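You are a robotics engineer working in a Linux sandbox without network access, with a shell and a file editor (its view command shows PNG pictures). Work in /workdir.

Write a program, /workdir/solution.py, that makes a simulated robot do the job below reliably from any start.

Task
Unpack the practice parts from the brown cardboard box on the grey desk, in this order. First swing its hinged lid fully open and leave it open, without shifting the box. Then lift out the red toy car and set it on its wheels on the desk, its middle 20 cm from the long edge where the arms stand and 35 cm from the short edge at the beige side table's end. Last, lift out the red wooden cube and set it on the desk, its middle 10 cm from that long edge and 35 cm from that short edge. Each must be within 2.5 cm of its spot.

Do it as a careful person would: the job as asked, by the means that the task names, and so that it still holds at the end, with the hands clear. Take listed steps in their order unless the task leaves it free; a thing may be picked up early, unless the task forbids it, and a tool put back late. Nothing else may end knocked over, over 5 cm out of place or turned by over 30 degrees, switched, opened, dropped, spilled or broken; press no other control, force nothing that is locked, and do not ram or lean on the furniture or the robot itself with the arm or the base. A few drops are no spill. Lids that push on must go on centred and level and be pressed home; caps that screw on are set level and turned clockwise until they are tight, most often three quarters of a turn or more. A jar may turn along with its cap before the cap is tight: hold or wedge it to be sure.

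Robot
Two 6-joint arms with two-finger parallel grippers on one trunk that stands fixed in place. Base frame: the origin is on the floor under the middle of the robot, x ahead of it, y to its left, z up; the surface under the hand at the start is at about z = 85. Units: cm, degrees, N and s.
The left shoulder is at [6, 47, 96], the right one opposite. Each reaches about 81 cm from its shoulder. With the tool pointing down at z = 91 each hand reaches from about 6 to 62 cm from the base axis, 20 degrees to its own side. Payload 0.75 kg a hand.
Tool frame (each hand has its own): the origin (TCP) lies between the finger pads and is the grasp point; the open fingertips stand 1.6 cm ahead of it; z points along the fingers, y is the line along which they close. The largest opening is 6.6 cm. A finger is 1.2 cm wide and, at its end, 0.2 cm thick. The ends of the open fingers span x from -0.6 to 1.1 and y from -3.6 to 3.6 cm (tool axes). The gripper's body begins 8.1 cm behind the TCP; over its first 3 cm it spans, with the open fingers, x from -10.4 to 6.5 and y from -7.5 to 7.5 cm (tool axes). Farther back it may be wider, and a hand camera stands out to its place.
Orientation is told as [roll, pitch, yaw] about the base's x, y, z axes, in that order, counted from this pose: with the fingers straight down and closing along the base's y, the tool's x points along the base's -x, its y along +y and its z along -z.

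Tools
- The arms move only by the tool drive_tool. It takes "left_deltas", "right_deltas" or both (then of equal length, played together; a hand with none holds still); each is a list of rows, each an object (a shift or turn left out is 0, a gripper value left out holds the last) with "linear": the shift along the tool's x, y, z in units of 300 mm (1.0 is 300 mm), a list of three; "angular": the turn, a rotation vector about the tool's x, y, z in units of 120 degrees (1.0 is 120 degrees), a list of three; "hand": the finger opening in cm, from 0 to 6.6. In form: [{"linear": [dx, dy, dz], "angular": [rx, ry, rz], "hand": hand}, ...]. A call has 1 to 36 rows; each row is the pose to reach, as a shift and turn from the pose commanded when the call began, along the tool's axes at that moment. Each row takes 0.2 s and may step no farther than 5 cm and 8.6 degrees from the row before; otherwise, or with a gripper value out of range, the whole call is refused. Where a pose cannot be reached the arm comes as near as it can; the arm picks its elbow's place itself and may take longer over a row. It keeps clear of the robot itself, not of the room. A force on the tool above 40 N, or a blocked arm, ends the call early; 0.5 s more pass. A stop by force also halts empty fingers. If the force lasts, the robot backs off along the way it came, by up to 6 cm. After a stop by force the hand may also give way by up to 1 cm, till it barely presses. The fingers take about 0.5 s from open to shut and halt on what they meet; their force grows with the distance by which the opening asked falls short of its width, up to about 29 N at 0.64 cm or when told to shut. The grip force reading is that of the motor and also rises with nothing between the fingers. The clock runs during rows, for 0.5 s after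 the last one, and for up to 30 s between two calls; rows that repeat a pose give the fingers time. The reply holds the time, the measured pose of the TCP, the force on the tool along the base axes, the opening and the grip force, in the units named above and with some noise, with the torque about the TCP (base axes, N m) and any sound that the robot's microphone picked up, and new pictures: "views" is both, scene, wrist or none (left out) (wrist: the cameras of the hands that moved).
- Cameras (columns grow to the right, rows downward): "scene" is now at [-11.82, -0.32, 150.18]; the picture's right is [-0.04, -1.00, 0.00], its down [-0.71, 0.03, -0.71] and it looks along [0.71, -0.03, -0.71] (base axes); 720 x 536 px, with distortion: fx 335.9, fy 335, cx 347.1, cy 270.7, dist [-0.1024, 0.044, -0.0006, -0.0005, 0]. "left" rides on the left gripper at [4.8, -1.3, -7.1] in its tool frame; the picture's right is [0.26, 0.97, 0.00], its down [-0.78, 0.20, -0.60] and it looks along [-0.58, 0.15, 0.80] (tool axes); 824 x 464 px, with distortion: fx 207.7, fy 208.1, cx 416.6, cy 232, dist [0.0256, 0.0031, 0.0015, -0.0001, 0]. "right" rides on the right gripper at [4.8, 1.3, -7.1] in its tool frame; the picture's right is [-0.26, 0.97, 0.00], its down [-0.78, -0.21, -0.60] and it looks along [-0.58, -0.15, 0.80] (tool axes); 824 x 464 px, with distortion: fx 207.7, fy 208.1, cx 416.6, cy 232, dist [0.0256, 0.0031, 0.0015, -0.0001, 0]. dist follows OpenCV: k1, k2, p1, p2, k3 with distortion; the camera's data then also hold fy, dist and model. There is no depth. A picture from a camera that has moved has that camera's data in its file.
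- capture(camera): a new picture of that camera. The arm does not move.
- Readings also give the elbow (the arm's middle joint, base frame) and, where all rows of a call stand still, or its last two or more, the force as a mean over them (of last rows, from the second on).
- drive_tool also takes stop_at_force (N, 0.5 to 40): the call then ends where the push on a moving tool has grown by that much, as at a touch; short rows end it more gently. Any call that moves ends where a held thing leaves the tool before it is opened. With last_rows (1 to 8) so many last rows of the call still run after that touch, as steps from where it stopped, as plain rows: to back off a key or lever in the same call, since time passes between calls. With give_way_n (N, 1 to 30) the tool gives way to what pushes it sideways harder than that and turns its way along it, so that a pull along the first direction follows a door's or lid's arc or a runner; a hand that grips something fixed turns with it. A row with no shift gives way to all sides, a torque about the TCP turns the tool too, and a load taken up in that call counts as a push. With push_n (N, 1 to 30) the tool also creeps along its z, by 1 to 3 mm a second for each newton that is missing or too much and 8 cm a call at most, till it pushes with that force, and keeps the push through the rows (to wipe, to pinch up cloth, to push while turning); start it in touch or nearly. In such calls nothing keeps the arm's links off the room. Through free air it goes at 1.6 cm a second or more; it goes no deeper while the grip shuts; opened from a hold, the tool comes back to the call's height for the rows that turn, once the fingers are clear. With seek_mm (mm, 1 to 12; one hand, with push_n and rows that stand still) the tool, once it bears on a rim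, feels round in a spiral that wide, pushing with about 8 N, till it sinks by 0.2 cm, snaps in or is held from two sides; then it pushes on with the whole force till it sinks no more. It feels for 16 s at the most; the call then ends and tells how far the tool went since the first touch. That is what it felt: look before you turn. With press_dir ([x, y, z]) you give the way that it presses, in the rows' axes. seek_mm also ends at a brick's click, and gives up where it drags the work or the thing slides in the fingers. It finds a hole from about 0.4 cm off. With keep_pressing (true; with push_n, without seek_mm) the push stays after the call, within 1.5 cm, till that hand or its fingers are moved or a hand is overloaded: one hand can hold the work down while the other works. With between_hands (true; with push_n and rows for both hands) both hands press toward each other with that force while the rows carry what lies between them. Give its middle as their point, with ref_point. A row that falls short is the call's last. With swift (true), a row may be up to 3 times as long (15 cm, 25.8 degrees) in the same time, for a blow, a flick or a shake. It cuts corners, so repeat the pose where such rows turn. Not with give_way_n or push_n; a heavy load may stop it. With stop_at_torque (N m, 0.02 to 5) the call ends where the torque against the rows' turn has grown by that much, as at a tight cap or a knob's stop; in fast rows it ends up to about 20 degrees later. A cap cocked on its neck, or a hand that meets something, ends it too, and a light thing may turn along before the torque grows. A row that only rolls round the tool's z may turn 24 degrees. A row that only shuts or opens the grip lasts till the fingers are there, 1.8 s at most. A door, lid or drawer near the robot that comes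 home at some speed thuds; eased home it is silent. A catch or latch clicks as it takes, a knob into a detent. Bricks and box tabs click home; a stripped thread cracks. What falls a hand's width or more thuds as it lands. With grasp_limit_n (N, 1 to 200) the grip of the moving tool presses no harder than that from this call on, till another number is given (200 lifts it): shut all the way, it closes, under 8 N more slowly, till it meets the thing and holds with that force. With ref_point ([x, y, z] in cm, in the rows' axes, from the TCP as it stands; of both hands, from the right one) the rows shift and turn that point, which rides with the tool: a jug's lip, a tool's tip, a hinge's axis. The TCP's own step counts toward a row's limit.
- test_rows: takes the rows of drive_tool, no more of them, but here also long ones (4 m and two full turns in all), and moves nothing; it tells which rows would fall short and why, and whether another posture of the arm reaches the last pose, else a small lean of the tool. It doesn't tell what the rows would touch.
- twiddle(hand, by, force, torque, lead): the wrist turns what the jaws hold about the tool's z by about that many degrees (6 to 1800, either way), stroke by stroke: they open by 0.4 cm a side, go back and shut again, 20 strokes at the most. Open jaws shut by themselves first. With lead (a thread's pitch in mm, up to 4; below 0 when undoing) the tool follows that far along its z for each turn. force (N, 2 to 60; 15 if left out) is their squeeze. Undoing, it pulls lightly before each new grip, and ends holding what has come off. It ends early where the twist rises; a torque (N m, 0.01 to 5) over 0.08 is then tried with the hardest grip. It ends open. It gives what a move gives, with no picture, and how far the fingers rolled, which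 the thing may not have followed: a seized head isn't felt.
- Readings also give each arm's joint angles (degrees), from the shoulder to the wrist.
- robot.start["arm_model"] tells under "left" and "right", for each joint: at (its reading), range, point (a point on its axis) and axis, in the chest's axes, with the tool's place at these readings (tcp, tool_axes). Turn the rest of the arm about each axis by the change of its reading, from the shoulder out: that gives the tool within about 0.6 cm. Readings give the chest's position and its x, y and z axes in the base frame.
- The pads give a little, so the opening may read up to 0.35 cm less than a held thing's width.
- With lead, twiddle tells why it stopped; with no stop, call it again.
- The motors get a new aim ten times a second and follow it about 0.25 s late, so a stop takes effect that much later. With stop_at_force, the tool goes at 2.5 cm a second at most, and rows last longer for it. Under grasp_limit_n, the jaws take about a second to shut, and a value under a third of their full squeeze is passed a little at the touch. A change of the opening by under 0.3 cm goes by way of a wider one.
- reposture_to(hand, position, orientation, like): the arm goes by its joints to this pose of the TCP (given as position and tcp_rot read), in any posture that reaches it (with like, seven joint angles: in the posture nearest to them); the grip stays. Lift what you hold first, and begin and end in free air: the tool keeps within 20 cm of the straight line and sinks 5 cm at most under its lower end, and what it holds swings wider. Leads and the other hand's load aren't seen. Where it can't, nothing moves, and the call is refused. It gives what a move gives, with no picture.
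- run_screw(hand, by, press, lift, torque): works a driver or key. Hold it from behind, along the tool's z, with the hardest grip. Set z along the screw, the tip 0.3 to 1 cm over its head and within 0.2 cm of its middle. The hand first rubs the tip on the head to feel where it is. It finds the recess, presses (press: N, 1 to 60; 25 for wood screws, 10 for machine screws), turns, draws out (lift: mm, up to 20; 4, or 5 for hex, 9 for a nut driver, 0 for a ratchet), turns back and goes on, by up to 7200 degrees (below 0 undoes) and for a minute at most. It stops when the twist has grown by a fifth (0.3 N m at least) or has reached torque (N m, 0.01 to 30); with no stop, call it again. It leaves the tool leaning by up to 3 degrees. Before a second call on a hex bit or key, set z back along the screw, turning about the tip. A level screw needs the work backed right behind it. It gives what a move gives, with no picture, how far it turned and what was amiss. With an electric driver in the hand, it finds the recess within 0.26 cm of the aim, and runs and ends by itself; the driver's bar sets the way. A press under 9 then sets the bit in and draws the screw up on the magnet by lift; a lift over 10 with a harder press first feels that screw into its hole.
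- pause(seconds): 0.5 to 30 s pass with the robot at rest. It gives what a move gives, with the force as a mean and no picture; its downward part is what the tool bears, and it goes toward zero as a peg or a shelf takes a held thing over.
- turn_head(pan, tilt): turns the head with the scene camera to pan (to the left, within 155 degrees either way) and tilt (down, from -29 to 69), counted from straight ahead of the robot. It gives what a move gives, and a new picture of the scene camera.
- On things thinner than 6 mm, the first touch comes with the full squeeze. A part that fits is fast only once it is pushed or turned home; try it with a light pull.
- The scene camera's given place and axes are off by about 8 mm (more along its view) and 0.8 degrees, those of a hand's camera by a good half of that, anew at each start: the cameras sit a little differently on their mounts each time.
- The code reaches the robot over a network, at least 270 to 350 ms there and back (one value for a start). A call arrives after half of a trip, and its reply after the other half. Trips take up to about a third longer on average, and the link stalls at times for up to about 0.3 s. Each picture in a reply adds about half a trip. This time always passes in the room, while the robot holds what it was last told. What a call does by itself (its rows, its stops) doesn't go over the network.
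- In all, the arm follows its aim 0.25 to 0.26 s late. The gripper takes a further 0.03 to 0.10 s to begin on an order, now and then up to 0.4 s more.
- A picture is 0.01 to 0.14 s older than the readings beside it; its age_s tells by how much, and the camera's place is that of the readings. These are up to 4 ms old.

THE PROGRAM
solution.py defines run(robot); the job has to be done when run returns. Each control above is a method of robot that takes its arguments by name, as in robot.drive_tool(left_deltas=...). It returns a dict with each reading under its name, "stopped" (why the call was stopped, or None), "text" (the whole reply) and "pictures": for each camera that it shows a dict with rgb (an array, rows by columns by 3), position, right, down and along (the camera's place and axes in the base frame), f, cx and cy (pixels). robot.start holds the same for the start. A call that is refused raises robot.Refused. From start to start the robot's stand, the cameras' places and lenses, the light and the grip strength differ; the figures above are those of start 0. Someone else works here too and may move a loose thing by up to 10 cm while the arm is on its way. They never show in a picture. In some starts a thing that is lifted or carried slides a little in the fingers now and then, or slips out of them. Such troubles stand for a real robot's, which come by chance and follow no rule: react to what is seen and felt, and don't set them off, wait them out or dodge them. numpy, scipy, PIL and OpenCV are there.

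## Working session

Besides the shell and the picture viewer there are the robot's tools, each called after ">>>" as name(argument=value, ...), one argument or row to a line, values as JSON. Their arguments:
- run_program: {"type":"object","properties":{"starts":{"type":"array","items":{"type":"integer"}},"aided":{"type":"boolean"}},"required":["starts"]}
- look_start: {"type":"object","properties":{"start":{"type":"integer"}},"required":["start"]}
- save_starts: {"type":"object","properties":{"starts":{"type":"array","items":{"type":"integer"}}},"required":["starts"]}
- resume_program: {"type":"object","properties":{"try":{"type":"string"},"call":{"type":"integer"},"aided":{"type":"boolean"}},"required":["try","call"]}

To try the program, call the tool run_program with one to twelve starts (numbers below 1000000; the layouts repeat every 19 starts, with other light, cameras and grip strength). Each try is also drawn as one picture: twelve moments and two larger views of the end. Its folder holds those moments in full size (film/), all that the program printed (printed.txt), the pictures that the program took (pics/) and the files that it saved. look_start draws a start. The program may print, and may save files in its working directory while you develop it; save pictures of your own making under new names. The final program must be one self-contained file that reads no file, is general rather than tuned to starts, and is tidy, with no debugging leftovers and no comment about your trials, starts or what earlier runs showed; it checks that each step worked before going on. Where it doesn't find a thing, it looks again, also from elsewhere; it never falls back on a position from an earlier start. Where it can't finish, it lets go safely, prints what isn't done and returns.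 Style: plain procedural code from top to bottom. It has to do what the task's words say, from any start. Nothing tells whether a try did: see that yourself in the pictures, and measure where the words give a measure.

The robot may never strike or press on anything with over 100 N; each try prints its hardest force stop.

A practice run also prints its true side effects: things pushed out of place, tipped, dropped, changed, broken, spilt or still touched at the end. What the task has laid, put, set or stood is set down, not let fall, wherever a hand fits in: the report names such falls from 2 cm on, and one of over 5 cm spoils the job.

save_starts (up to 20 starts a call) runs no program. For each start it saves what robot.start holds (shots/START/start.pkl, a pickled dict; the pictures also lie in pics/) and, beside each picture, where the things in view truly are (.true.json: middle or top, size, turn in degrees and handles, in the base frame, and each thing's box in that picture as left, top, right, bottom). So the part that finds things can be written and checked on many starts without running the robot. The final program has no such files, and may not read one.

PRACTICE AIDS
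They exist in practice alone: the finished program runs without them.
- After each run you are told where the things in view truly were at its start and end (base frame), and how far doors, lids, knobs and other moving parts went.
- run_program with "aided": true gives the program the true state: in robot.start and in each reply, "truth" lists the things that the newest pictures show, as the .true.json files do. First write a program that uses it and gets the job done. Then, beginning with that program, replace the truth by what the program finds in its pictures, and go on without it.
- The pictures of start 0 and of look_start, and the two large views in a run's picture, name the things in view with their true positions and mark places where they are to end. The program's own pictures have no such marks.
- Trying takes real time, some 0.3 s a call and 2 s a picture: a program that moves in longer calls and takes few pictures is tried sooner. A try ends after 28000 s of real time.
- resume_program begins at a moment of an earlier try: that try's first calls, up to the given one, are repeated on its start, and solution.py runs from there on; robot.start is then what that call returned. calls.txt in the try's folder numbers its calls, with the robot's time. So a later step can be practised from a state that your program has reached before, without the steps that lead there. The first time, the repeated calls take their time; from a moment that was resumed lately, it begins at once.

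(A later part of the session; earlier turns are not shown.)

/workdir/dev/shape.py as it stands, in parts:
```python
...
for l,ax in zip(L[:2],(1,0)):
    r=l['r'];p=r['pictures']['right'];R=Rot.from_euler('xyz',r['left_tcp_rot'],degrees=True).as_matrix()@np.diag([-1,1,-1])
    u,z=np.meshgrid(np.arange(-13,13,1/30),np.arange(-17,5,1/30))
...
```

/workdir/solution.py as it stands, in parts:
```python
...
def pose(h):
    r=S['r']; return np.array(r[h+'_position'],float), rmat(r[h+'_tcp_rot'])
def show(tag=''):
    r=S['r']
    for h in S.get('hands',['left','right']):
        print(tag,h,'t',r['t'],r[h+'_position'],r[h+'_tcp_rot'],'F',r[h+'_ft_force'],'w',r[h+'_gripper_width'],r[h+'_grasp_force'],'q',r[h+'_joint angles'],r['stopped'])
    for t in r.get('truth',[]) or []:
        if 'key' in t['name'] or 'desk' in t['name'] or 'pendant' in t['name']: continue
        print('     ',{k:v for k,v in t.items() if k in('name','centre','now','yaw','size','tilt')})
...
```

View /workdir/pics/z.png

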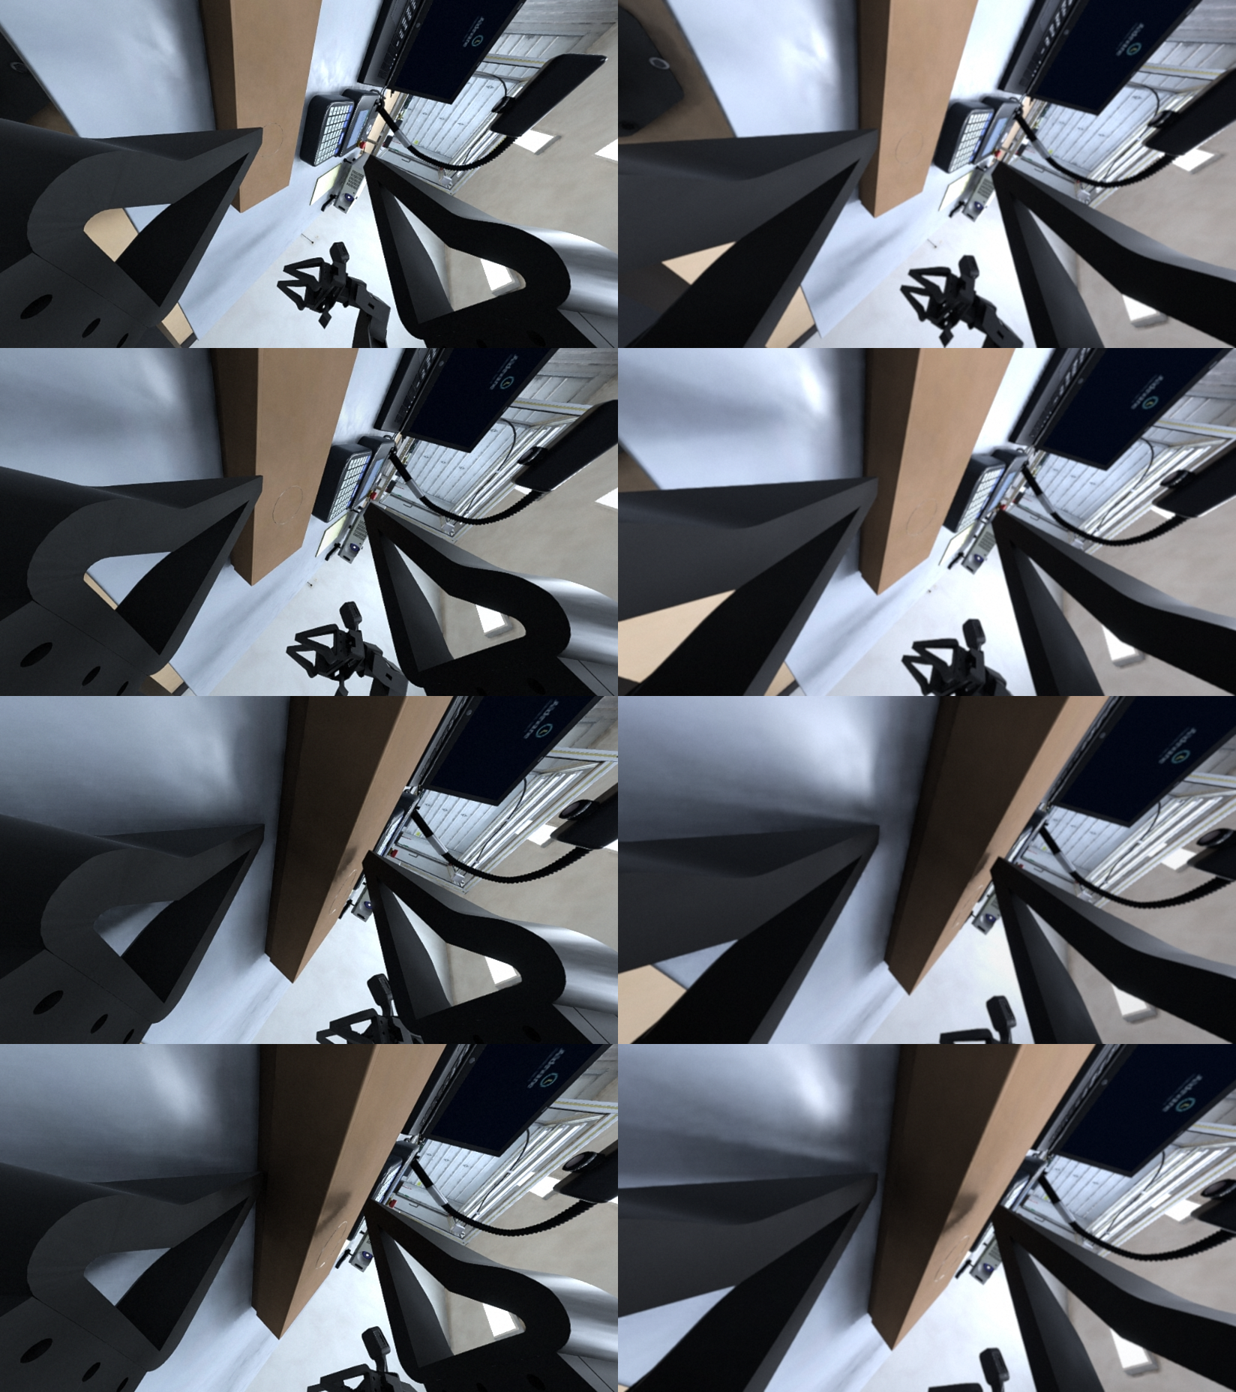

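```bash
mkdir -p /workdir/src; cd /workdir; cat > src/1_head.py <<'EOF'
"""Open the cardboard box, then set its toy car and its cube on their spots on the desk.

Units are cm and degrees, in the base frame unless said otherwise.
A block is (middle, axes as columns, half sizes).
A box pose is [x, y, z of the desk, yaw, lid angle]; the box's own x points to its hinge.
A thing's pose is (middle, axes as columns); its own x is its length and its own z is up.
"""
import itertools

import cv2
import numpy as np
from scipy.optimize import least_squares
from scipy.spatial.transform import Rotation

HANDS = ("left", "right")
UP = np.array([0.0, 0.0, 1.0])
TOOL_DOWN = np.diag([-1.0, 1.0, -1.0])
SIGNS = np.array(list(itertools.product((-1.0, 1.0), repeat=3)))
DESK_Z = 85.0
PARK = {"left": np.array([30.0, 30.0, 113.0]), "right": np.array([30.0, -16.0, 113.0])}

# The job: each spot is given from the desk's near long edge and from its right short edge.
SPOTS = {"car": (20.0, 35.0), "cube": (10.0, 35.0)}
TOLERANCE = 2.5
CLOSE_ENOUGH = 1.5

# The box: outer sizes, and the lid with the flap that hangs in front of the front wall.
BOX_DEPTH, BOX_LENGTH, BOX_HEIGHT = 10.4, 29.6, 4.5
CARD, BOX_FLOOR = 0.3, 0.4
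HINGE = np.array([5.2, 0.0, 4.65])
LID_DEPTH, FLAP_DROP, LID_OPEN = 10.8, 3.65, 150.0

# The things: half sizes, and the corners of what is red on them.
HALF = {"car": np.array([4.35, 1.45, 1.38]), "cube": np.array([2.0, 2.0, 2.0])}
SHAPE = {
    "car": np.vstack([SIGNS * [4.35, 1.45, 0.65] + [0, 0, -0.33],
                      SIGNS * [1.4, 1.2, 0.5] + [0, 0, 0.88]]),
    "cube": SIGNS * 1.95,
}

# The gripper, in tool axes; a finger's y counts outward from its pad.
OPEN = 6.6
FINGER_OUTLINE = np.array([[1.16, 0.93, -0.09], [0.85, 0.04, 1.65],
                           [-0.15, 0.01, 1.56], [-1.27, 0.32, -1.59]])
FINGER_SECTIONS = np.array([  # z, least x, greatest x, inner y, outer y
    [-7.2, -2.6, 2.3, 0.7, 2.6], [-5.0, -2.9, 2.7, 0.6, 2.6], [-3.0, -1.9, 2.2, 0.4, 2.35],
    [-1.5, -1.3, 1.45, 0.3, 1.75], [1.6, -0.2, 0.9, 0.0, 0.2]])
HAND_BODY = [  # middle and half sizes of the rail, the camera and the bracket
    ([-0.3, 0, -8.6], [2.7, 7.5, 1.2]), ([5.4, 0, -7.9], [1.0, 2.2, 1.0]),
    ([-6.6, 0, -12.0], [3.8, 2.4, 2.2])]
HOOK_TIP = np.array([0.35, -3.4, 1.6])


class GiveUp(Exception):
    """A step cannot be done."""


# ---------------------------------------------------------------- geometry

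def unit(v):
    return v / np.maximum(np.linalg.norm(v, axis=-1, keepdims=True), 1e-9)


def turn(vector):
    return Rotation.from_rotvec(np.array(vector, float), degrees=True).as_matrix()


def turn_vector(matrix):
    return Rotation.from_matrix(matrix).as_rotvec(degrees=True)


def heading(v):
    return np.degrees(np.arctan2(v[1], v[0]))


def wrap(angle):
    return (angle + 180.0) % 360.0 - 180.0


def box_point(box, point):
    return box[:3] + turn(UP * box[3]) @ point


def lid_point(angle, out, under):
    """A point in the box's axes, so far out from the hinge and so far under the lid."""
    return HINGE + turn([0, angle, 0]) @ [-out, 0, -under]


def box_blocks(box):
    """The floor, the four walls, the lid and its flap."""
    d, l, h, c = BOX_DEPTH / 2, BOX_LENGTH / 2, BOX_HEIGHT / 2, CARD / 2
    level, swung = np.eye(3), turn([0, box[4], 0])
    parts = [([0, 0, BOX_FLOOR / 2], level, [d - c, l - c, BOX_FLOOR / 2])]
    for side in (-1, 1):
        parts.append(([side * (d - c), 0, h], level, [c, l, h]))
        parts.append(([0, side * (l - c), h], level, [d, c, h]))
    parts.append((lid_point(box[4], LID_DEPTH / 2, 0), swung, [LID_DEPTH / 2, l, c]))
    parts.append((lid_point(box[4], LID_DEPTH - c, FLAP_DROP / 2), swung, [c, l, FLAP_DROP / 2]))
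    frame = turn(UP * box[3])
    return [(box[:3] + frame @ at, frame @ axes, np.array(half)) for at, axes, half in parts]


def edge_samples(blocks, step):
    """Points along all edges of the blocks, and the edges' directions there."""
    points, directions = [], []
    for middle, axes, half in blocks:
        for k in range(3):
            count = max(1, round(2 * half[k] / step))
            along = ((np.arange(count) + 0.5) / count * 2 - 1) * half[k]
            local = np.repeat(SIGNS[SIGNS[:, k] > 0] * half, count, axis=0)
            local[:, k] = np.tile(along, 4)
            points.append(middle + local @ axes.T)
            directions.append(np.tile(axes[:, k], (len(local), 1)))
    return np.vstack(points), np.vstack(directions)


def rays_hit(origin, rays, blocks):
    hit = np.zeros(len(rays), bool)
    for middle, axes, half in blocks:
        start, way = (origin - middle) @ axes, rays @ axes + 1e-12
        a, b = (-half - start) / way, (half - start) / way
        hit |= np.maximum(np.minimum(a, b).max(1), 0) < np.maximum(a, b).min(1)
    return hit


def distance_to(points, blocks):
    """The least distance from any of the points to any of the blocks; below 0 inside one."""
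    least = np.inf
    for middle, axes, half in blocks:
        over = np.abs((points - middle) @ axes) - half
        gap = np.linalg.norm(np.maximum(over, 0), axis=1) + np.minimum(over.max(1), 0)
        least = min(least, gap.min())
    return least


def finger_blocks(opening, margin=0.0):
    """Both fingers as stacks of thin slices, in tool axes."""
    blocks = []
    for z in np.arange(1.4, -7.2, -0.4):
        x0, x1, y0, y1 = (np.interp(z, FINGER_SECTIONS[:, 0], column)
                          for column in FINGER_SECTIONS.T[1:])
        half = np.array([(x1 - x0) / 2, (y1 - y0) / 2, 0.2]) + margin
        for side in (-1, 1):
            middle = np.array([(x0 + x1) / 2, side * (opening + y0 + y1) / 2, z])
            blocks.append((middle, np.eye(3), half))
    return blocks


EOF
cat > src/2_see.py <<'EOF'
# ---------------------------------------------------------------- cameras

def tool_pose(reading, hand):
    turned = Rotation.from_euler("xyz", reading[hand + "_tcp_rot"], degrees=True).as_matrix()
    return np.array(reading[hand + "_position"], float), turned @ TOOL_DOWN


def make_view(reading, camera, mount=None):
    """A picture with its camera's pose; a hand's camera is placed by its mount, if known."""
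    picture = reading["pictures"][camera]
    lens = np.array([[picture["f"], 0, picture["cx"]],
                     [0, picture.get("fy", picture["f"]), picture["cy"]], [0, 0, 1]])
    view = {"rgb": cv2.GaussianBlur(np.float32(picture["rgb"]), (0, 0), 0.8), "lens": lens,
            "dist": np.array(picture.get("dist", np.zeros(5)), float),
            "place": np.array(picture["position"], float),
            "axes": np.column_stack([picture["right"], picture["down"], picture["along"]]),
            "pivot": np.array(picture["position"], float), "fingers": []}
    if camera in HANDS:
        tcp, tool = tool_pose(reading, camera)
        opening = reading[camera + "_gripper_width"]
        view.update(pivot=tcp, tool=tool, opening=opening)
        view["fingers"] = [(tcp + tool @ middle, tool, half)
                           for middle, _, half in finger_blocks(opening, 0.15)]
        if mount is not None:
            view.update(place=tcp + tool @ mount[0], axes=tool @ mount[1])
    return view


def to_camera(view, points):
    return (points - view["place"]) @ view["axes"]


def to_pixels(view, points):
    """Pixels of points in the camera's axes; far outside the picture if not in front of it."""
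    ahead = np.linalg.norm(points[:, :2], axis=1) < 3 * points[:, 2]
    safe = np.where(ahead[:, None], points, UP)
    pixels = cv2.projectPoints(safe, np.zeros(3), np.zeros(3), view["lens"], view["dist"])[0]
    return np.where(ahead[:, None], pixels[:, 0], -1000.0)


def to_rays(view, pixels):
    """Unit rays, in the camera's axes, through the pixels."""
    flat = cv2.undistortPoints(np.float64(pixels).reshape(-1, 1, 2), view["lens"], view["dist"])
    return unit(np.column_stack([flat[:, 0], np.ones(len(flat))]))


def on_level(view, pixels, z):
    rays = to_rays(view, pixels) @ view["axes"].T
    return view["place"] + rays * ((z - view["place"][2]) / np.minimum(rays[:, 2:], -1e-3))


def in_picture(view, pixels, border=3):
    size = np.array(view["rgb"].shape[1::-1])
    return np.all((pixels >= border) & (pixels < size - border), axis=-1)


def sample(image, pixels):
    maps = np.float32(pixels).reshape(len(pixels), -1, 2)
    values = cv2.remap(image, maps, None, cv2.INTER_LINEAR, borderMode=cv2.BORDER_REPLICATE)
    return values.reshape(pixels.shape[:-1] + image.shape[2:])


def desk_colour(view, around):
    """The desk's colour, from the brighter part of the bare desk around a point."""
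    x, y = np.meshgrid(np.linspace(-10, 10, 21), np.linspace(-30, 30, 41))
    points = np.column_stack([around[0] + x.ravel(), around[1] + y.ravel(),
                              np.full(x.size, DESK_Z)])
    pixels = to_pixels(view, to_camera(view, points))
    pixels = pixels[in_picture(view, pixels)]
    if len(pixels) < 20:
        return np.full(3, 180.0)
    colours = sample(view["rgb"], pixels)
    colours = colours[colours[:, 2] >= np.percentile(colours[:, 2], 70)]
    return np.median(colours, axis=0)


def colour_maps(view, around):
    """How brown and how red each pixel is, with the grey desk as the neutral colour."""
    grey = desk_colour(view, around)
    r, g, b = np.moveaxis(view["rgb"] * np.float32(grey.mean() / grey), 2, 0)
    warm = np.log((r + 8) / (b + 8))
    red = np.log((r + 12) * (b + 12) / (g + 12) ** 2)
    return {"card": r - b, "brown": (warm > 0.25) & (r > g), "warm": warm,
            "red": (red > 0.33) & (r > 1.5 * g) & (r > g + 18),
            "bright": (r + g + b) / np.float32(grey.sum())}


def patches(mask, least):
    """The connected patches of a mask that have at least so many pixels."""
    count, labels, stats, _ = cv2.connectedComponentsWithStats(np.uint8(mask))
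    return [labels == k for k in range(1, count) if stats[k, cv2.CC_STAT_AREA] >= least]


def pixels_of(mask):
    return np.argwhere(mask)[:, ::-1].astype(float)


def fit_edges(view, passes, model, outline, start, prior, spread):
    """Fit the parameters of a model so that its outline lies on the picture's edges.

    model(x) gives edge points and edge directions in the camera's axes. outline(x) tells for
    each point on which side the outside lies (0: not on the outline) and gives a test for
    hidden rays. Each pass is an image that drops toward the outside, a reach in pixels and
    the least drop. Returns the parameters and the share of the outline that was matched.
    """
    x, share, focal = np.array(start, float), 0.0, view["lens"][0, 0]
    for image, reach, least in passes:
        points, directions = model(x)
        sides, hidden = outline(x)
        rays = unit(points)
        outward = unit(np.cross(rays, directions)) * sides[:, None]
        pixels = to_pixels(view, rays)
        used = np.flatnonzero((sides != 0) & in_picture(view, pixels) & ~hidden(rays))
        if len(used) < 12:
            return x, 0.0
        normals = unit(to_pixels(view, rays + 0.002 * outward)[used] - pixels[used])
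        steps = np.arange(-reach - 1, reach + 1.1, 0.5)
        lines = pixels[used, None] + normals[:, None] * steps[:, None]
        values = sample(image, lines)
        drops = (values[:, :-4] - values[:, 4:]) * in_picture(view, lines[:, 2:-2])
        best = np.argmax(drops * (1 - 0.3 * np.abs(steps[2:-2]) / reach), axis=1)
        peak = drops[np.arange(len(used)), best]
        near = np.abs(np.arange(drops.shape[1]) - best[:, None]) <= 4
        weights = near * np.maximum(drops - peak[:, None] / 2, 0) + 1e-9
        offsets = weights @ steps[2:-2] / weights.sum(1)
        seen = to_rays(view, pixels[used] + normals * offsets[:, None])
        good = (peak > least) & ~hidden(seen)
        if good.sum() < 12:
            return x, 0.0
        seen, matched, scale = seen[good], used[good], max(0.5, reach / 6)

        def misses(y):
            points, directions = model(y)
            planes = unit(np.cross(points[matched], directions[matched]))
            return focal * np.sum(planes * seen, axis=1)

        def errors(y):
            miss = misses(y) / scale
            return np.r_[0.5 * np.sign(miss) * np.sqrt(np.log1p(miss ** 2)), (y - prior) / spread]

        x = least_squares(errors, x, x_scale=spread, diff_step=None, max_nfev=25).x
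        share = np.sum(np.abs(misses(x)) < 1.5) / len(used)
    return x, share


def find_mount(view):
    """Where a hand's camera truly sits in the tool's axes, from the open fingers that it sees."""
    place = (view["place"] - view["pivot"]) @ view["tool"]
    axes = view["tool"].T @ view["axes"]
    points, directions, sides = [], [], []
    for side in (-1, 1):
        corners = (FINGER_OUTLINE + [0, view["opening"] / 2, 0]) * [1, side, 1]
        for a, b in zip(corners, corners[1:]):
            count = round(np.linalg.norm(b - a) / 0.08)
            points += list(a + np.linspace(0.12, 0.88, count)[:, None] * (b - a))
            directions += [unit(b - a)] * count
            sides += [side] * count
    points, directions, sides = np.array(points), np.array(directions), np.array(sides)

    def model(x):
        turned = axes @ turn(x[3:])
        return (points - place - x[:3]) @ turned, directions @ turned

    def outline(x):
        return sides, lambda rays: np.zeros(len(rays), bool)

    dark = -np.minimum(view["rgb"].max(2), 170)
    soft = cv2.GaussianBlur(dark, (0, 0), 2.5)

    def contrast(x):
        at, along = model(x)
        across = 0.025 * unit(np.cross(at, along)) * sides[:, None]
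        return np.sum(sample(soft, to_pixels(view, unit(at) - across)[::4])
                      - sample(soft, to_pixels(view, unit(at) + across)[::4]))

    shifts = np.arange(-1.5, 1.6, 0.3)
    start = max((np.array([*shift, 0, 0, 0]) for shift in
                 itertools.product(shifts, shifts, (-1.0, -0.3, 0.3, 1.0))), key=contrast)
    passes = [(dark, reach, 15) for reach in (10, 6, 3, 3)]
    x, share = fit_edges(view, passes, model, outline, start, np.zeros(6),
                         np.array([0.5, 0.5, 0.5, 0.3, 0.3, 0.3]))
    return (place + x[:3], axes @ turn(x[3:])), share


def fit_box(view, guess, spread, twist=(0, 0, 0), twist_spread=0.01, reaches=(40, 20, 10)):
    """The box's pose, the twist by which the camera is off, and the share of matched outline."""
    maps = colour_maps(view, guess)
    brown = cv2.morphologyEx(np.uint8(maps["brown"]), cv2.MORPH_OPEN, np.ones((3, 3)))
    brown = cv2.GaussianBlur(np.float32(brown), (0, 0), 1.0)

    def camera(x):
        off = turn(x[5:])
        return view["pivot"] + off @ (view["place"] - view["pivot"]), off @ view["axes"]

    def model(x):
        place, axes = camera(x)
        points, directions = edge_samples(box_blocks(x[:5]), 0.6)
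        return (points - place) @ axes, directions @ axes

    def outline(x):
        place, axes = camera(x)
        points, directions = model(x)
        across = 2e-4 * unit(np.cross(points, directions))
        back, forth = (rays_hit(place, (unit(points) + side * across) @ axes.T, box_blocks(x[:5]))
                       for side in (-1, 1))
        return back.astype(int) - forth, lambda rays: rays_hit(
            view["place"], rays @ view["axes"].T, view["fingers"])

    start = np.r_[guess, twist]
    passes = [(brown, reach, 0.3) for reach in reaches] + [(maps["card"], 3, 3)] * 2
    x, share = fit_edges(view, passes, model, outline, start, start,
                         np.r_[spread, np.full(3, twist_spread)])
    return x[:5], x[5:], share


EOF
cat > dev/build.sh <<'EOF'
#!/bin/bash
cd /workdir; cat src/[1-9]_*.py > solution.py; cp solution.py dev/sol.py
EOF
chmod +x dev/build.sh; dev/build.sh
cat > dev/t_mount.py <<'EOF'
import pickle,glob,time
from sol import *
np.set_printoptions(precision=2,suppress=True,linewidth=200)
for f in sorted(glob.glob('../runs/00[89]*/log.pkl')):
    L=pickle.load(open(f,'rb')); st=f.split('start')[1].split('/')[0]
    s=pickle.load(open(f'../shots/{st}/start.pkl','rb'))
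    for h in HANDS:
        o=[]
        for r in [s]+[l['r'] for l in L if l['cam']==h and l['tag'] in('finger6.6','top','high')][1:]:
            t=time.time(); m,sh=find_mount(make_view(r,h)); o.append(f'{m[0]} {sh:.2f}')
        print(st,h,*o,round(time.time()-t,2))
print([round(find_mount(make_view(pickle.load(open(f'../shots/{st}/start.pkl','rb')),h))[1],2) for st in range(19) for h in HANDS])
EOF
cd dev; python3 t_mount.py
```

```text
1 left [ 4.74 -1.18 -6.62] 0.90 [ 4.75 -1.17 -6.61] 1.00 [ 4.74 -1.19 -6.64] 0.88 [ 4.75 -1.18 -6.65] 0.87 0.12
1 right [ 5.04  1.52 -7.  ] 0.91 [ 5.07  1.5  -7.03] 1.00 0.12
2 left [ 4.58 -1.48 -7.02] 0.94 [ 4.59 -1.45 -7.01] 1.00 [ 4.59 -1.45 -7.05] 0.90 [ 4.59 -1.43 -7.09] 1.00 0.12
2 right [ 3.93  1.63 -7.  ] 0.96 [ 3.94  1.59 -6.98] 1.00 0.11
3 left [ 4.35 -0.98 -6.52] 0.94 [ 4.35 -0.94 -6.53] 1.00 [ 4.36 -0.97 -6.54] 0.90 [ 4.06 -0.62 -5.78] 0.74 0.13
3 right [ 5.24  1.5  -6.72] 0.91 [ 5.24  1.46 -6.69] 1.00 0.11
4 left [ 5.19 -0.94 -6.77] 0.94 [ 5.19 -0.93 -6.77] 1.00 [ 5.19 -0.95 -6.79] 0.82 [ 5.17 -0.95 -6.78] 0.81 0.12
4 right [ 4.88  1.36 -7.86] 0.91 [ 4.89  1.33 -7.86] 1.00 0.11
9 left [ 4.17 -1.55 -5.77] 0.93 [ 4.17 -1.53 -5.75] 1.00 [ 4.18 -1.55 -5.8 ] 0.91 [ 4.48 -1.8  -6.28] 0.56 0.15
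9 right [ 4.79  1.29 -6.96] 0.94 [ 4.79  1.26 -6.92] 1.00 0.12
[np.float64(1.0), np.float64(0.96), np.float64(0.9), np.float64(0.91), np.float64(0.94), np.float64(0.96), np.float64(0.94), np.float64(0.91), np.float64(0.94), np.float64(0.91), np.float64(0.92), np.float64(0.91), np.float64(0.93), np.float64(0.96), np.float64(0.92), np.float64(0.92), np.float64(0.9), np.float64(0.92), np.float64(0.92), np.float64(0.94), np.float64(0.92), np.float64(0.92), np.float64(0.91), np.float64(0.91), np.float64(0.91), np.float64(0.91), np.float64(0.95), np.float64(0.9), np.float64(0.98), np.float64(0.91), np.float64(0.91), np.float64(0.9), np.float64(0.94), np.float64(0.89), np.float64(0.98), np.float64(0.89), np.float64(0.9), np.float64(0.9)]
```

```bash
cd /workdir && ls . src dev runs && cat src/1_head.py src/2_see.py && cat dev/build.sh dev/lib0.py
```

```text
.:
dev
pics
runs
shots
solution.py
src
start0

dev:
build.sh
fingerfit.py
fingerfit2.py
ident.py
ident2.py
lib0.py
mont.py
shape.py
sol.py
t_mount.py

runs:
002_start0
003_start0
004_start0
005_start0
006_start0
007_start1
007_start2
007_start3
007_start4
007_start7
007_start8
008_start1
009_start2
009_start3
009_start4
009_start9
010_start0

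src:
1_head.py
2_see.py
"""Open the cardboard box, then set its toy car and its cube on their spots on the desk.

Units are cm and degrees, in the base frame unless said otherwise.
A block is (middle, axes as columns, half sizes).
A box pose is [x, y, z of the desk, yaw, lid angle]; the box's own x points to its hinge.
A thing's pose is (middle, axes as columns); its own x is its length and its own z is up.
"""
import itertools

import cv2
import numpy as np
from scipy.optimize import least_squares
from scipy.spatial.transform import Rotation

HANDS = ("left", "right")
UP = np.array([0.0, 0.0, 1.0])
TOOL_DOWN = np.diag([-1.0, 1.0, -1.0])
SIGNS = np.array(list(itertools.product((-1.0, 1.0), repeat=3)))
DESK_Z = 85.0
PARK = {"left": np.array([30.0, 30.0, 113.0]), "right": np.array([30.0, -16.0, 113.0])}

# The job: each spot is given from the desk's near long edge and from its right short edge.
SPOTS = {"car": (20.0, 35.0), "cube": (10.0, 35.0)}
TOLERANCE = 2.5
CLOSE_ENOUGH = 1.5

# The box: outer sizes, and the lid with the flap that hangs in front of the front wall.
BOX_DEPTH, BOX_LENGTH, BOX_HEIGHT = 10.4, 29.6, 4.5
CARD, BOX_FLOOR = 0.3, 0.4
HINGE = np.array([5.2, 0.0, 4.65])
LID_DEPTH, FLAP_DROP, LID_OPEN = 10.8, 3.65, 150.0

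# The things: half sizes, and the corners of what is red on them.
HALF = {"car": np.array([4.35, 1.45, 1.38]), "cube": np.array([2.0, 2.0, 2.0])}
SHAPE = {
    "car": np.vstack([SIGNS * [4.35, 1.45, 0.65] + [0, 0, -0.33],
                      SIGNS * [1.4, 1.2, 0.5] + [0, 0, 0.88]]),
    "cube": SIGNS * 1.95,
}

# The gripper, in tool axes; a finger's y counts outward from its pad.
OPEN = 6.6
FINGER_OUTLINE = np.array([[1.16, 0.93, -0.09], [0.85, 0.04, 1.65],
                           [-0.15, 0.01, 1.56], [-1.27, 0.32, -1.59]])
FINGER_SECTIONS = np.array([  # z, least x, greatest x, inner y, outer y
    [-7.2, -2.6, 2.3, 0.7, 2.6], [-5.0, -2.9, 2.7, 0.6, 2.6], [-3.0, -1.9, 2.2, 0.4, 2.35],
    [-1.5, -1.3, 1.45, 0.3, 1.75], [1.6, -0.2, 0.9, 0.0, 0.2]])
HAND_BODY = [  # middle and half sizes of the rail, the camera and the bracket
    ([-0.3, 0, -8.6], [2.7, 7.5, 1.2]), ([5.4, 0, -7.9], [1.0, 2.2, 1.0]),
    ([-6.6, 0, -12.0], [3.8, 2.4, 2.2])]
HOOK_TIP = np.array([0.35, -3.4, 1.6])


class GiveUp(Exception):
    """A step cannot be done."""


# ---------------------------------------------------------------- geometry

def unit(v):
    return v / np.maximum(np.linalg.norm(v, axis=-1, keepdims=True), 1e-9)


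def turn(vector):
    return Rotation.from_rotvec(np.array(vector, float), degrees=True).as_matrix()


def turn_vector(matrix):
    return Rotation.from_matrix(matrix).as_rotvec(degrees=True)


def heading(v):
    return np.degrees(np.arctan2(v[1], v[0]))


def wrap(angle):
    return (angle + 180.0) % 360.0 - 180.0


def box_point(box, point):
    return box[:3] + turn(UP * box[3]) @ point


def lid_point(angle, out, under):
    """A point in the box's axes, so far out from the hinge and so far under the lid."""
    return HINGE + turn([0, angle, 0]) @ [-out, 0, -under]


def box_blocks(box):
    """The floor, the four walls, the lid and its flap."""
    d, l, h, c = BOX_DEPTH / 2, BOX_LENGTH / 2, BOX_HEIGHT / 2, CARD / 2
    level, swung = np.eye(3), turn([0, box[4], 0])
    parts = [([0, 0, BOX_FLOOR / 2], level, [d - c, l - c, BOX_FLOOR / 2])]
    for side in (-1, 1):
        parts.append(([side * (d - c), 0, h], level, [c, l, h]))
        parts.append(([0, side * (l - c), h], level, [d, c, h]))
    parts.append((lid_point(box[4], LID_DEPTH / 2, 0), swung, [LID_DEPTH / 2, l, c]))
    parts.append((lid_point(box[4], LID_DEPTH - c, FLAP_DROP / 2), swung, [c, l, FLAP_DROP / 2]))
    frame = turn(UP * box[3])
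    return [(box[:3] + frame @ at, frame @ axes, np.array(half)) for at, axes, half in parts]


def edge_samples(blocks, step):
    """Points along all edges of the blocks, and the edges' directions there."""
    points, directions = [], []
    for middle, axes, half in blocks:
        for k in range(3):
            count = max(1, round(2 * half[k] / step))
            along = ((np.arange(count) + 0.5) / count * 2 - 1) * half[k]
            local = np.repeat(SIGNS[SIGNS[:, k] > 0] * half, count, axis=0)
            local[:, k] = np.tile(along, 4)
            points.append(middle + local @ axes.T)
            directions.append(np.tile(axes[:, k], (len(local), 1)))
    return np.vstack(points), np.vstack(directions)


def rays_hit(origin, rays, blocks):
    hit = np.zeros(len(rays), bool)
    for middle, axes, half in blocks:
        start, way = (origin - middle) @ axes, rays @ axes + 1e-12
        a, b = (-half - start) / way, (half - start) / way
        hit |= np.maximum(np.minimum(a, b).max(1), 0) < np.maximum(a, b).min(1)
    return hit


def distance_to(points, blocks):
    """The least distance from any of the points to any of the blocks; below 0 inside one."""
    least = np.inf
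    for middle, axes, half in blocks:
        over = np.abs((points - middle) @ axes) - half
        gap = np.linalg.norm(np.maximum(over, 0), axis=1) + np.minimum(over.max(1), 0)
        least = min(least, gap.min())
    return least


def finger_blocks(opening, margin=0.0):
    """Both fingers as stacks of thin slices, in tool axes."""
    blocks = []
    for z in np.arange(1.4, -7.2, -0.4):
        x0, x1, y0, y1 = (np.interp(z, FINGER_SECTIONS[:, 0], column)
                          for column in FINGER_SECTIONS.T[1:])
        half = np.array([(x1 - x0) / 2, (y1 - y0) / 2, 0.2]) + margin
        for side in (-1, 1):
            middle = np.array([(x0 + x1) / 2, side * (opening + y0 + y1) / 2, z])
            blocks.append((middle, np.eye(3), half))
    return blocks


# ---------------------------------------------------------------- cameras

def tool_pose(reading, hand):
    turned = Rotation.from_euler("xyz", reading[hand + "_tcp_rot"], degrees=True).as_matrix()
    return np.array(reading[hand + "_position"], float), turned @ TOOL_DOWN


def make_view(reading, camera, mount=None):
    """A picture with its camera's pose; a hand's camera is placed by its mount, if known."""
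    picture = reading["pictures"][camera]
    lens = np.array([[picture["f"], 0, picture["cx"]],
                     [0, picture.get("fy", picture["f"]), picture["cy"]], [0, 0, 1]])
    view = {"rgb": cv2.GaussianBlur(np.float32(picture["rgb"]), (0, 0), 0.8), "lens": lens,
            "dist": np.array(picture.get("dist", np.zeros(5)), float),
            "place": np.array(picture["position"], float),
            "axes": np.column_stack([picture["right"], picture["down"], picture["along"]]),
            "pivot": np.array(picture["position"], float), "fingers": []}
    if camera in HANDS:
        tcp, tool = tool_pose(reading, camera)
        opening = reading[camera + "_gripper_width"]
        view.update(pivot=tcp, tool=tool, opening=opening)
        view["fingers"] = [(tcp + tool @ middle, tool, half)
                           for middle, _, half in finger_blocks(opening, 0.15)]
        if mount is not None:
            view.update(place=tcp + tool @ mount[0], axes=tool @ mount[1])
    return view


def to_camera(view, points):
    return (points - view["place"]) @ view["axes"]


def to_pixels(view, points):
    """Pixels of points in the camera's axes; far outside the picture if not in front of it."""
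    ahead = np.linalg.norm(points[:, :2], axis=1) < 3 * points[:, 2]
    safe = np.where(ahead[:, None], points, UP)
    pixels = cv2.projectPoints(safe, np.zeros(3), np.zeros(3), view["lens"], view["dist"])[0]
    return np.where(ahead[:, None], pixels[:, 0], -1000.0)


def to_rays(view, pixels):
    """Unit rays, in the camera's axes, through the pixels."""
    flat = cv2.undistortPoints(np.float64(pixels).reshape(-1, 1, 2), view["lens"], view["dist"])
    return unit(np.column_stack([flat[:, 0], np.ones(len(flat))]))


def on_level(view, pixels, z):
    rays = to_rays(view, pixels) @ view["axes"].T
    return view["place"] + rays * ((z - view["place"][2]) / np.minimum(rays[:, 2:], -1e-3))


def in_picture(view, pixels, border=3):
    size = np.array(view["rgb"].shape[1::-1])
    return np.all((pixels >= border) & (pixels < size - border), axis=-1)


def sample(image, pixels):
    maps = np.float32(pixels).reshape(len(pixels), -1, 2)
    values = cv2.remap(image, maps, None, cv2.INTER_LINEAR, borderMode=cv2.BORDER_REPLICATE)
    return values.reshape(pixels.shape[:-1] + image.shape[2:])


def desk_colour(view, around):
    """The desk's colour, from the brighter part of the bare desk around a point."""
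    x, y = np.meshgrid(np.linspace(-10, 10, 21), np.linspace(-30, 30, 41))
    points = np.column_stack([around[0] + x.ravel(), around[1] + y.ravel(),
                              np.full(x.size, DESK_Z)])
    pixels = to_pixels(view, to_camera(view, points))
    pixels = pixels[in_picture(view, pixels)]
    if len(pixels) < 20:
        return np.full(3, 180.0)
    colours = sample(view["rgb"], pixels)
    colours = colours[colours[:, 2] >= np.percentile(colours[:, 2], 70)]
    return np.median(colours, axis=0)


def colour_maps(view, around):
    """How brown and how red each pixel is, with the grey desk as the neutral colour."""
    grey = desk_colour(view, around)
    r, g, b = np.moveaxis(view["rgb"] * np.float32(grey.mean() / grey), 2, 0)
    warm = np.log((r + 8) / (b + 8))
    red = np.log((r + 12) * (b + 12) / (g + 12) ** 2)
    return {"card": r - b, "brown": (warm > 0.25) & (r > g), "warm": warm,
            "red": (red > 0.33) & (r > 1.5 * g) & (r > g + 18),
            "bright": (r + g + b) / np.float32(grey.sum())}


def patches(mask, least):
    """The connected patches of a mask that have at least so many pixels."""
    count, labels, stats, _ = cv2.connectedComponentsWithStats(np.uint8(mask))
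    return [labels == k for k in range(1, count) if stats[k, cv2.CC_STAT_AREA] >= least]


def pixels_of(mask):
    return np.argwhere(mask)[:, ::-1].astype(float)


def fit_edges(view, passes, model, outline, start, prior, spread):
    """Fit the parameters of a model so that its outline lies on the picture's edges.

    model(x) gives edge points and edge directions in the camera's axes. outline(x) tells for
    each point on which side the outside lies (0: not on the outline) and gives a test for
    hidden rays. Each pass is an image that drops toward the outside, a reach in pixels and
    the least drop. Returns the parameters and the share of the outline that was matched.
    """
    x, share, focal = np.array(start, float), 0.0, view["lens"][0, 0]
    for image, reach, least in passes:
        points, directions = model(x)
        sides, hidden = outline(x)
        rays = unit(points)
        outward = unit(np.cross(rays, directions)) * sides[:, None]
        pixels = to_pixels(view, rays)
        used = np.flatnonzero((sides != 0) & in_picture(view, pixels) & ~hidden(rays))
        if len(used) < 12:
            return x, 0.0
        normals = unit(to_pixels(view, rays + 0.002 * outward)[used] - pixels[used])
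        steps = np.arange(-reach - 1, reach + 1.1, 0.5)
        lines = pixels[used, None] + normals[:, None] * steps[:, None]
        values = sample(image, lines)
        drops = (values[:, :-4] - values[:, 4:]) * in_picture(view, lines[:, 2:-2])
        best = np.argmax(drops * (1 - 0.3 * np.abs(steps[2:-2]) / reach), axis=1)
        peak = drops[np.arange(len(used)), best]
        near = np.abs(np.arange(drops.shape[1]) - best[:, None]) <= 4
        weights = near * np.maximum(drops - peak[:, None] / 2, 0) + 1e-9
        offsets = weights @ steps[2:-2] / weights.sum(1)
        seen = to_rays(view, pixels[used] + normals * offsets[:, None])
        good = (peak > least) & ~hidden(seen)
        if good.sum() < 12:
            return x, 0.0
        seen, matched, scale = seen[good], used[good], max(0.5, reach / 6)

        def misses(y):
            points, directions = model(y)
            planes = unit(np.cross(points[matched], directions[matched]))
            return focal * np.sum(planes * seen, axis=1)

        def errors(y):
            miss = misses(y) / scale
            return np.r_[0.5 * np.sign(miss) * np.sqrt(np.log1p(miss ** 2)), (y - prior) / spread]

        x = least_squares(errors, x, x_scale=spread, diff_step=None, max_nfev=25).x
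        share = np.sum(np.abs(misses(x)) < 1.5) / len(used)
    return x, share


def find_mount(view):
    """Where a hand's camera truly sits in the tool's axes, from the open fingers that it sees."""
    place = (view["place"] - view["pivot"]) @ view["tool"]
    axes = view["tool"].T @ view["axes"]
    points, directions, sides = [], [], []
    for side in (-1, 1):
        corners = (FINGER_OUTLINE + [0, view["opening"] / 2, 0]) * [1, side, 1]
        for a, b in zip(corners, corners[1:]):
            count = round(np.linalg.norm(b - a) / 0.08)
            points += list(a + np.linspace(0.12, 0.88, count)[:, None] * (b - a))
            directions += [unit(b - a)] * count
            sides += [side] * count
    points, directions, sides = np.array(points), np.array(directions), np.array(sides)

    def model(x):
        turned = axes @ turn(x[3:])
        return (points - place - x[:3]) @ turned, directions @ turned

    def outline(x):
        return sides, lambda rays: np.zeros(len(rays), bool)

    dark = -np.minimum(view["rgb"].max(2), 170)
    soft = cv2.GaussianBlur(dark, (0, 0), 2.5)

    def contrast(x):
        at, along = model(x)
        across = 0.025 * unit(np.cross(at, along)) * sides[:, None]
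        return np.sum(sample(soft, to_pixels(view, unit(at) - across)[::4])
                      - sample(soft, to_pixels(view, unit(at) + across)[::4]))

    shifts = np.arange(-1.5, 1.6, 0.3)
    start = max((np.array([*shift, 0, 0, 0]) for shift in
                 itertools.product(shifts, shifts, (-1.0, -0.3, 0.3, 1.0))), key=contrast)
    passes = [(dark, reach, 15) for reach in (10, 6, 3, 3)]
    x, share = fit_edges(view, passes, model, outline, start, np.zeros(6),
                         np.array([0.5, 0.5, 0.5, 0.3, 0.3, 0.3]))
    return (place + x[:3], axes @ turn(x[3:])), share


def fit_box(view, guess, spread, twist=(0, 0, 0), twist_spread=0.01, reaches=(40, 20, 10)):
    """The box's pose, the twist by which the camera is off, and the share of matched outline."""
    maps = colour_maps(view, guess)
    brown = cv2.morphologyEx(np.uint8(maps["brown"]), cv2.MORPH_OPEN, np.ones((3, 3)))
    brown = cv2.GaussianBlur(np.float32(brown), (0, 0), 1.0)

    def camera(x):
        off = turn(x[5:])
        return view["pivot"] + off @ (view["place"] - view["pivot"]), off @ view["axes"]

    def model(x):
        place, axes = camera(x)
        points, directions = edge_samples(box_blocks(x[:5]), 0.6)
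        return (points - place) @ axes, directions @ axes

    def outline(x):
        place, axes = camera(x)
        points, directions = model(x)
        across = 2e-4 * unit(np.cross(points, directions))
        back, forth = (rays_hit(place, (unit(points) + side * across) @ axes.T, box_blocks(x[:5]))
                       for side in (-1, 1))
        return back.astype(int) - forth, lambda rays: rays_hit(
            view["place"], rays @ view["axes"].T, view["fingers"])

    start = np.r_[guess, twist]
    passes = [(brown, reach, 0.3) for reach in reaches] + [(maps["card"], 3, 3)] * 2
    x, share = fit_edges(view, passes, model, outline, start, start,
                         np.r_[spread, np.full(3, twist_spread)])
    return x[:5], x[5:], share


#!/bin/bash
cd /workdir; cat src/[1-9]_*.py > solution.py; cp solution.py dev/sol.py
import numpy as np, cv2, pickle, time
from scipy.spatial.transform import Rotation as Rot
R0=np.diag([-1.,1,-1])
S={}
def rmat(rpy): return Rot.from_euler('xyz',rpy,degrees=True).as_matrix()@R0
def rpy(R): return Rot.from_matrix(R@R0).as_euler('xyz',degrees=True)
def pose(h):
    r=S['r']; return np.array(r[h+'_position'],float), rmat(r[h+'_tcp_rot'])
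def show(tag=''):
    r=S['r']
    for h in S.get('hands',['left','right']):
        print(tag,h,'t',r['t'],r[h+'_position'],r[h+'_tcp_rot'],'F',r[h+'_ft_force'],'w',r[h+'_gripper_width'],r[h+'_grasp_force'],'q',r[h+'_joint angles'],r['stopped'])
    for t in r.get('truth',[]) or []:
        if 'key' in t['name'] or 'desk' in t['name'] or 'pendant' in t['name']: continue
        print('     ',{k:v for k,v in t.items() if k in('name','centre','now','yaw','size','tilt')})
def path(robot,h,pts,hand=None,step=2.5,astep=6,hold=0,**kw):
    p0,Ra=pose(h); rows=[]; pp,Rp=p0,Ra
    for p,R in pts:
        p=np.array(p,float); rv=Rot.from_matrix(Rp.T@R).as_rotvec()
        n=int(max(1,np.ceil(np.linalg.norm(p-pp)/step),np.ceil(np.degrees(np.linalg.norm(rv))/astep)))
        for i in range(1,n+1):
            q=pp+(p-pp)*i/n; Q=Rp@Rot.from_rotvec(rv*i/n).as_matrix()
            row={'linear':(Ra.T@(q-p0)/30).tolist(),'angular':(np.degrees(Rot.from_matrix(Ra.T@Q).as_rotvec())/120).tolist()}
            if hand is not None: row['hand']=hand
            rows.append(row)
        pp,Rp=p,R
    rows+= [rows[-1]]*hold
    S['r']=robot.drive_tool(**{h+'_deltas':rows},**kw)
    return S['r']
def move(robot,h,p,R,**kw): return path(robot,h,[(p,R)],**kw)
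def dump(name):
    pickle.dump(S['r'],open(name+'.pkl','wb'))
def settle(robot,h,p,R,n=3,tol=0.1,**kw):
    for i in range(n):
        q,Q=pose(h)
        if np.linalg.norm(q-p)<tol: break
        move(robot,h,p,R,**kw)
def hookR(th,s=1,yaw=0):
    th=np.radians(th); z=np.array([np.cos(th),0,-np.sin(th)]); y=s*np.array([np.sin(th),0,np.cos(th)])
    return Rot.from_euler('z',yaw,degrees=True).as_matrix()@np.column_stack([np.cross(y,z),y,z])
def test(robot,h,p,R):
    p0,Ra=pose(h)
    row={'linear':(Ra.T@(np.array(p)-p0)/30).tolist(),'angular':(np.degrees(Rot.from_matrix(Ra.T@R).as_rotvec())/120).tolist()}
    return robot.test_rows(**{h+'_deltas':[row]})
def tr(key='box'):
    return ' '.join(f"{t['name'][-6:]} {t['centre']} {t.get('now',t.get('yaw'))}" for t in S['r'].get('truth',[]) if key in t['name'])
```

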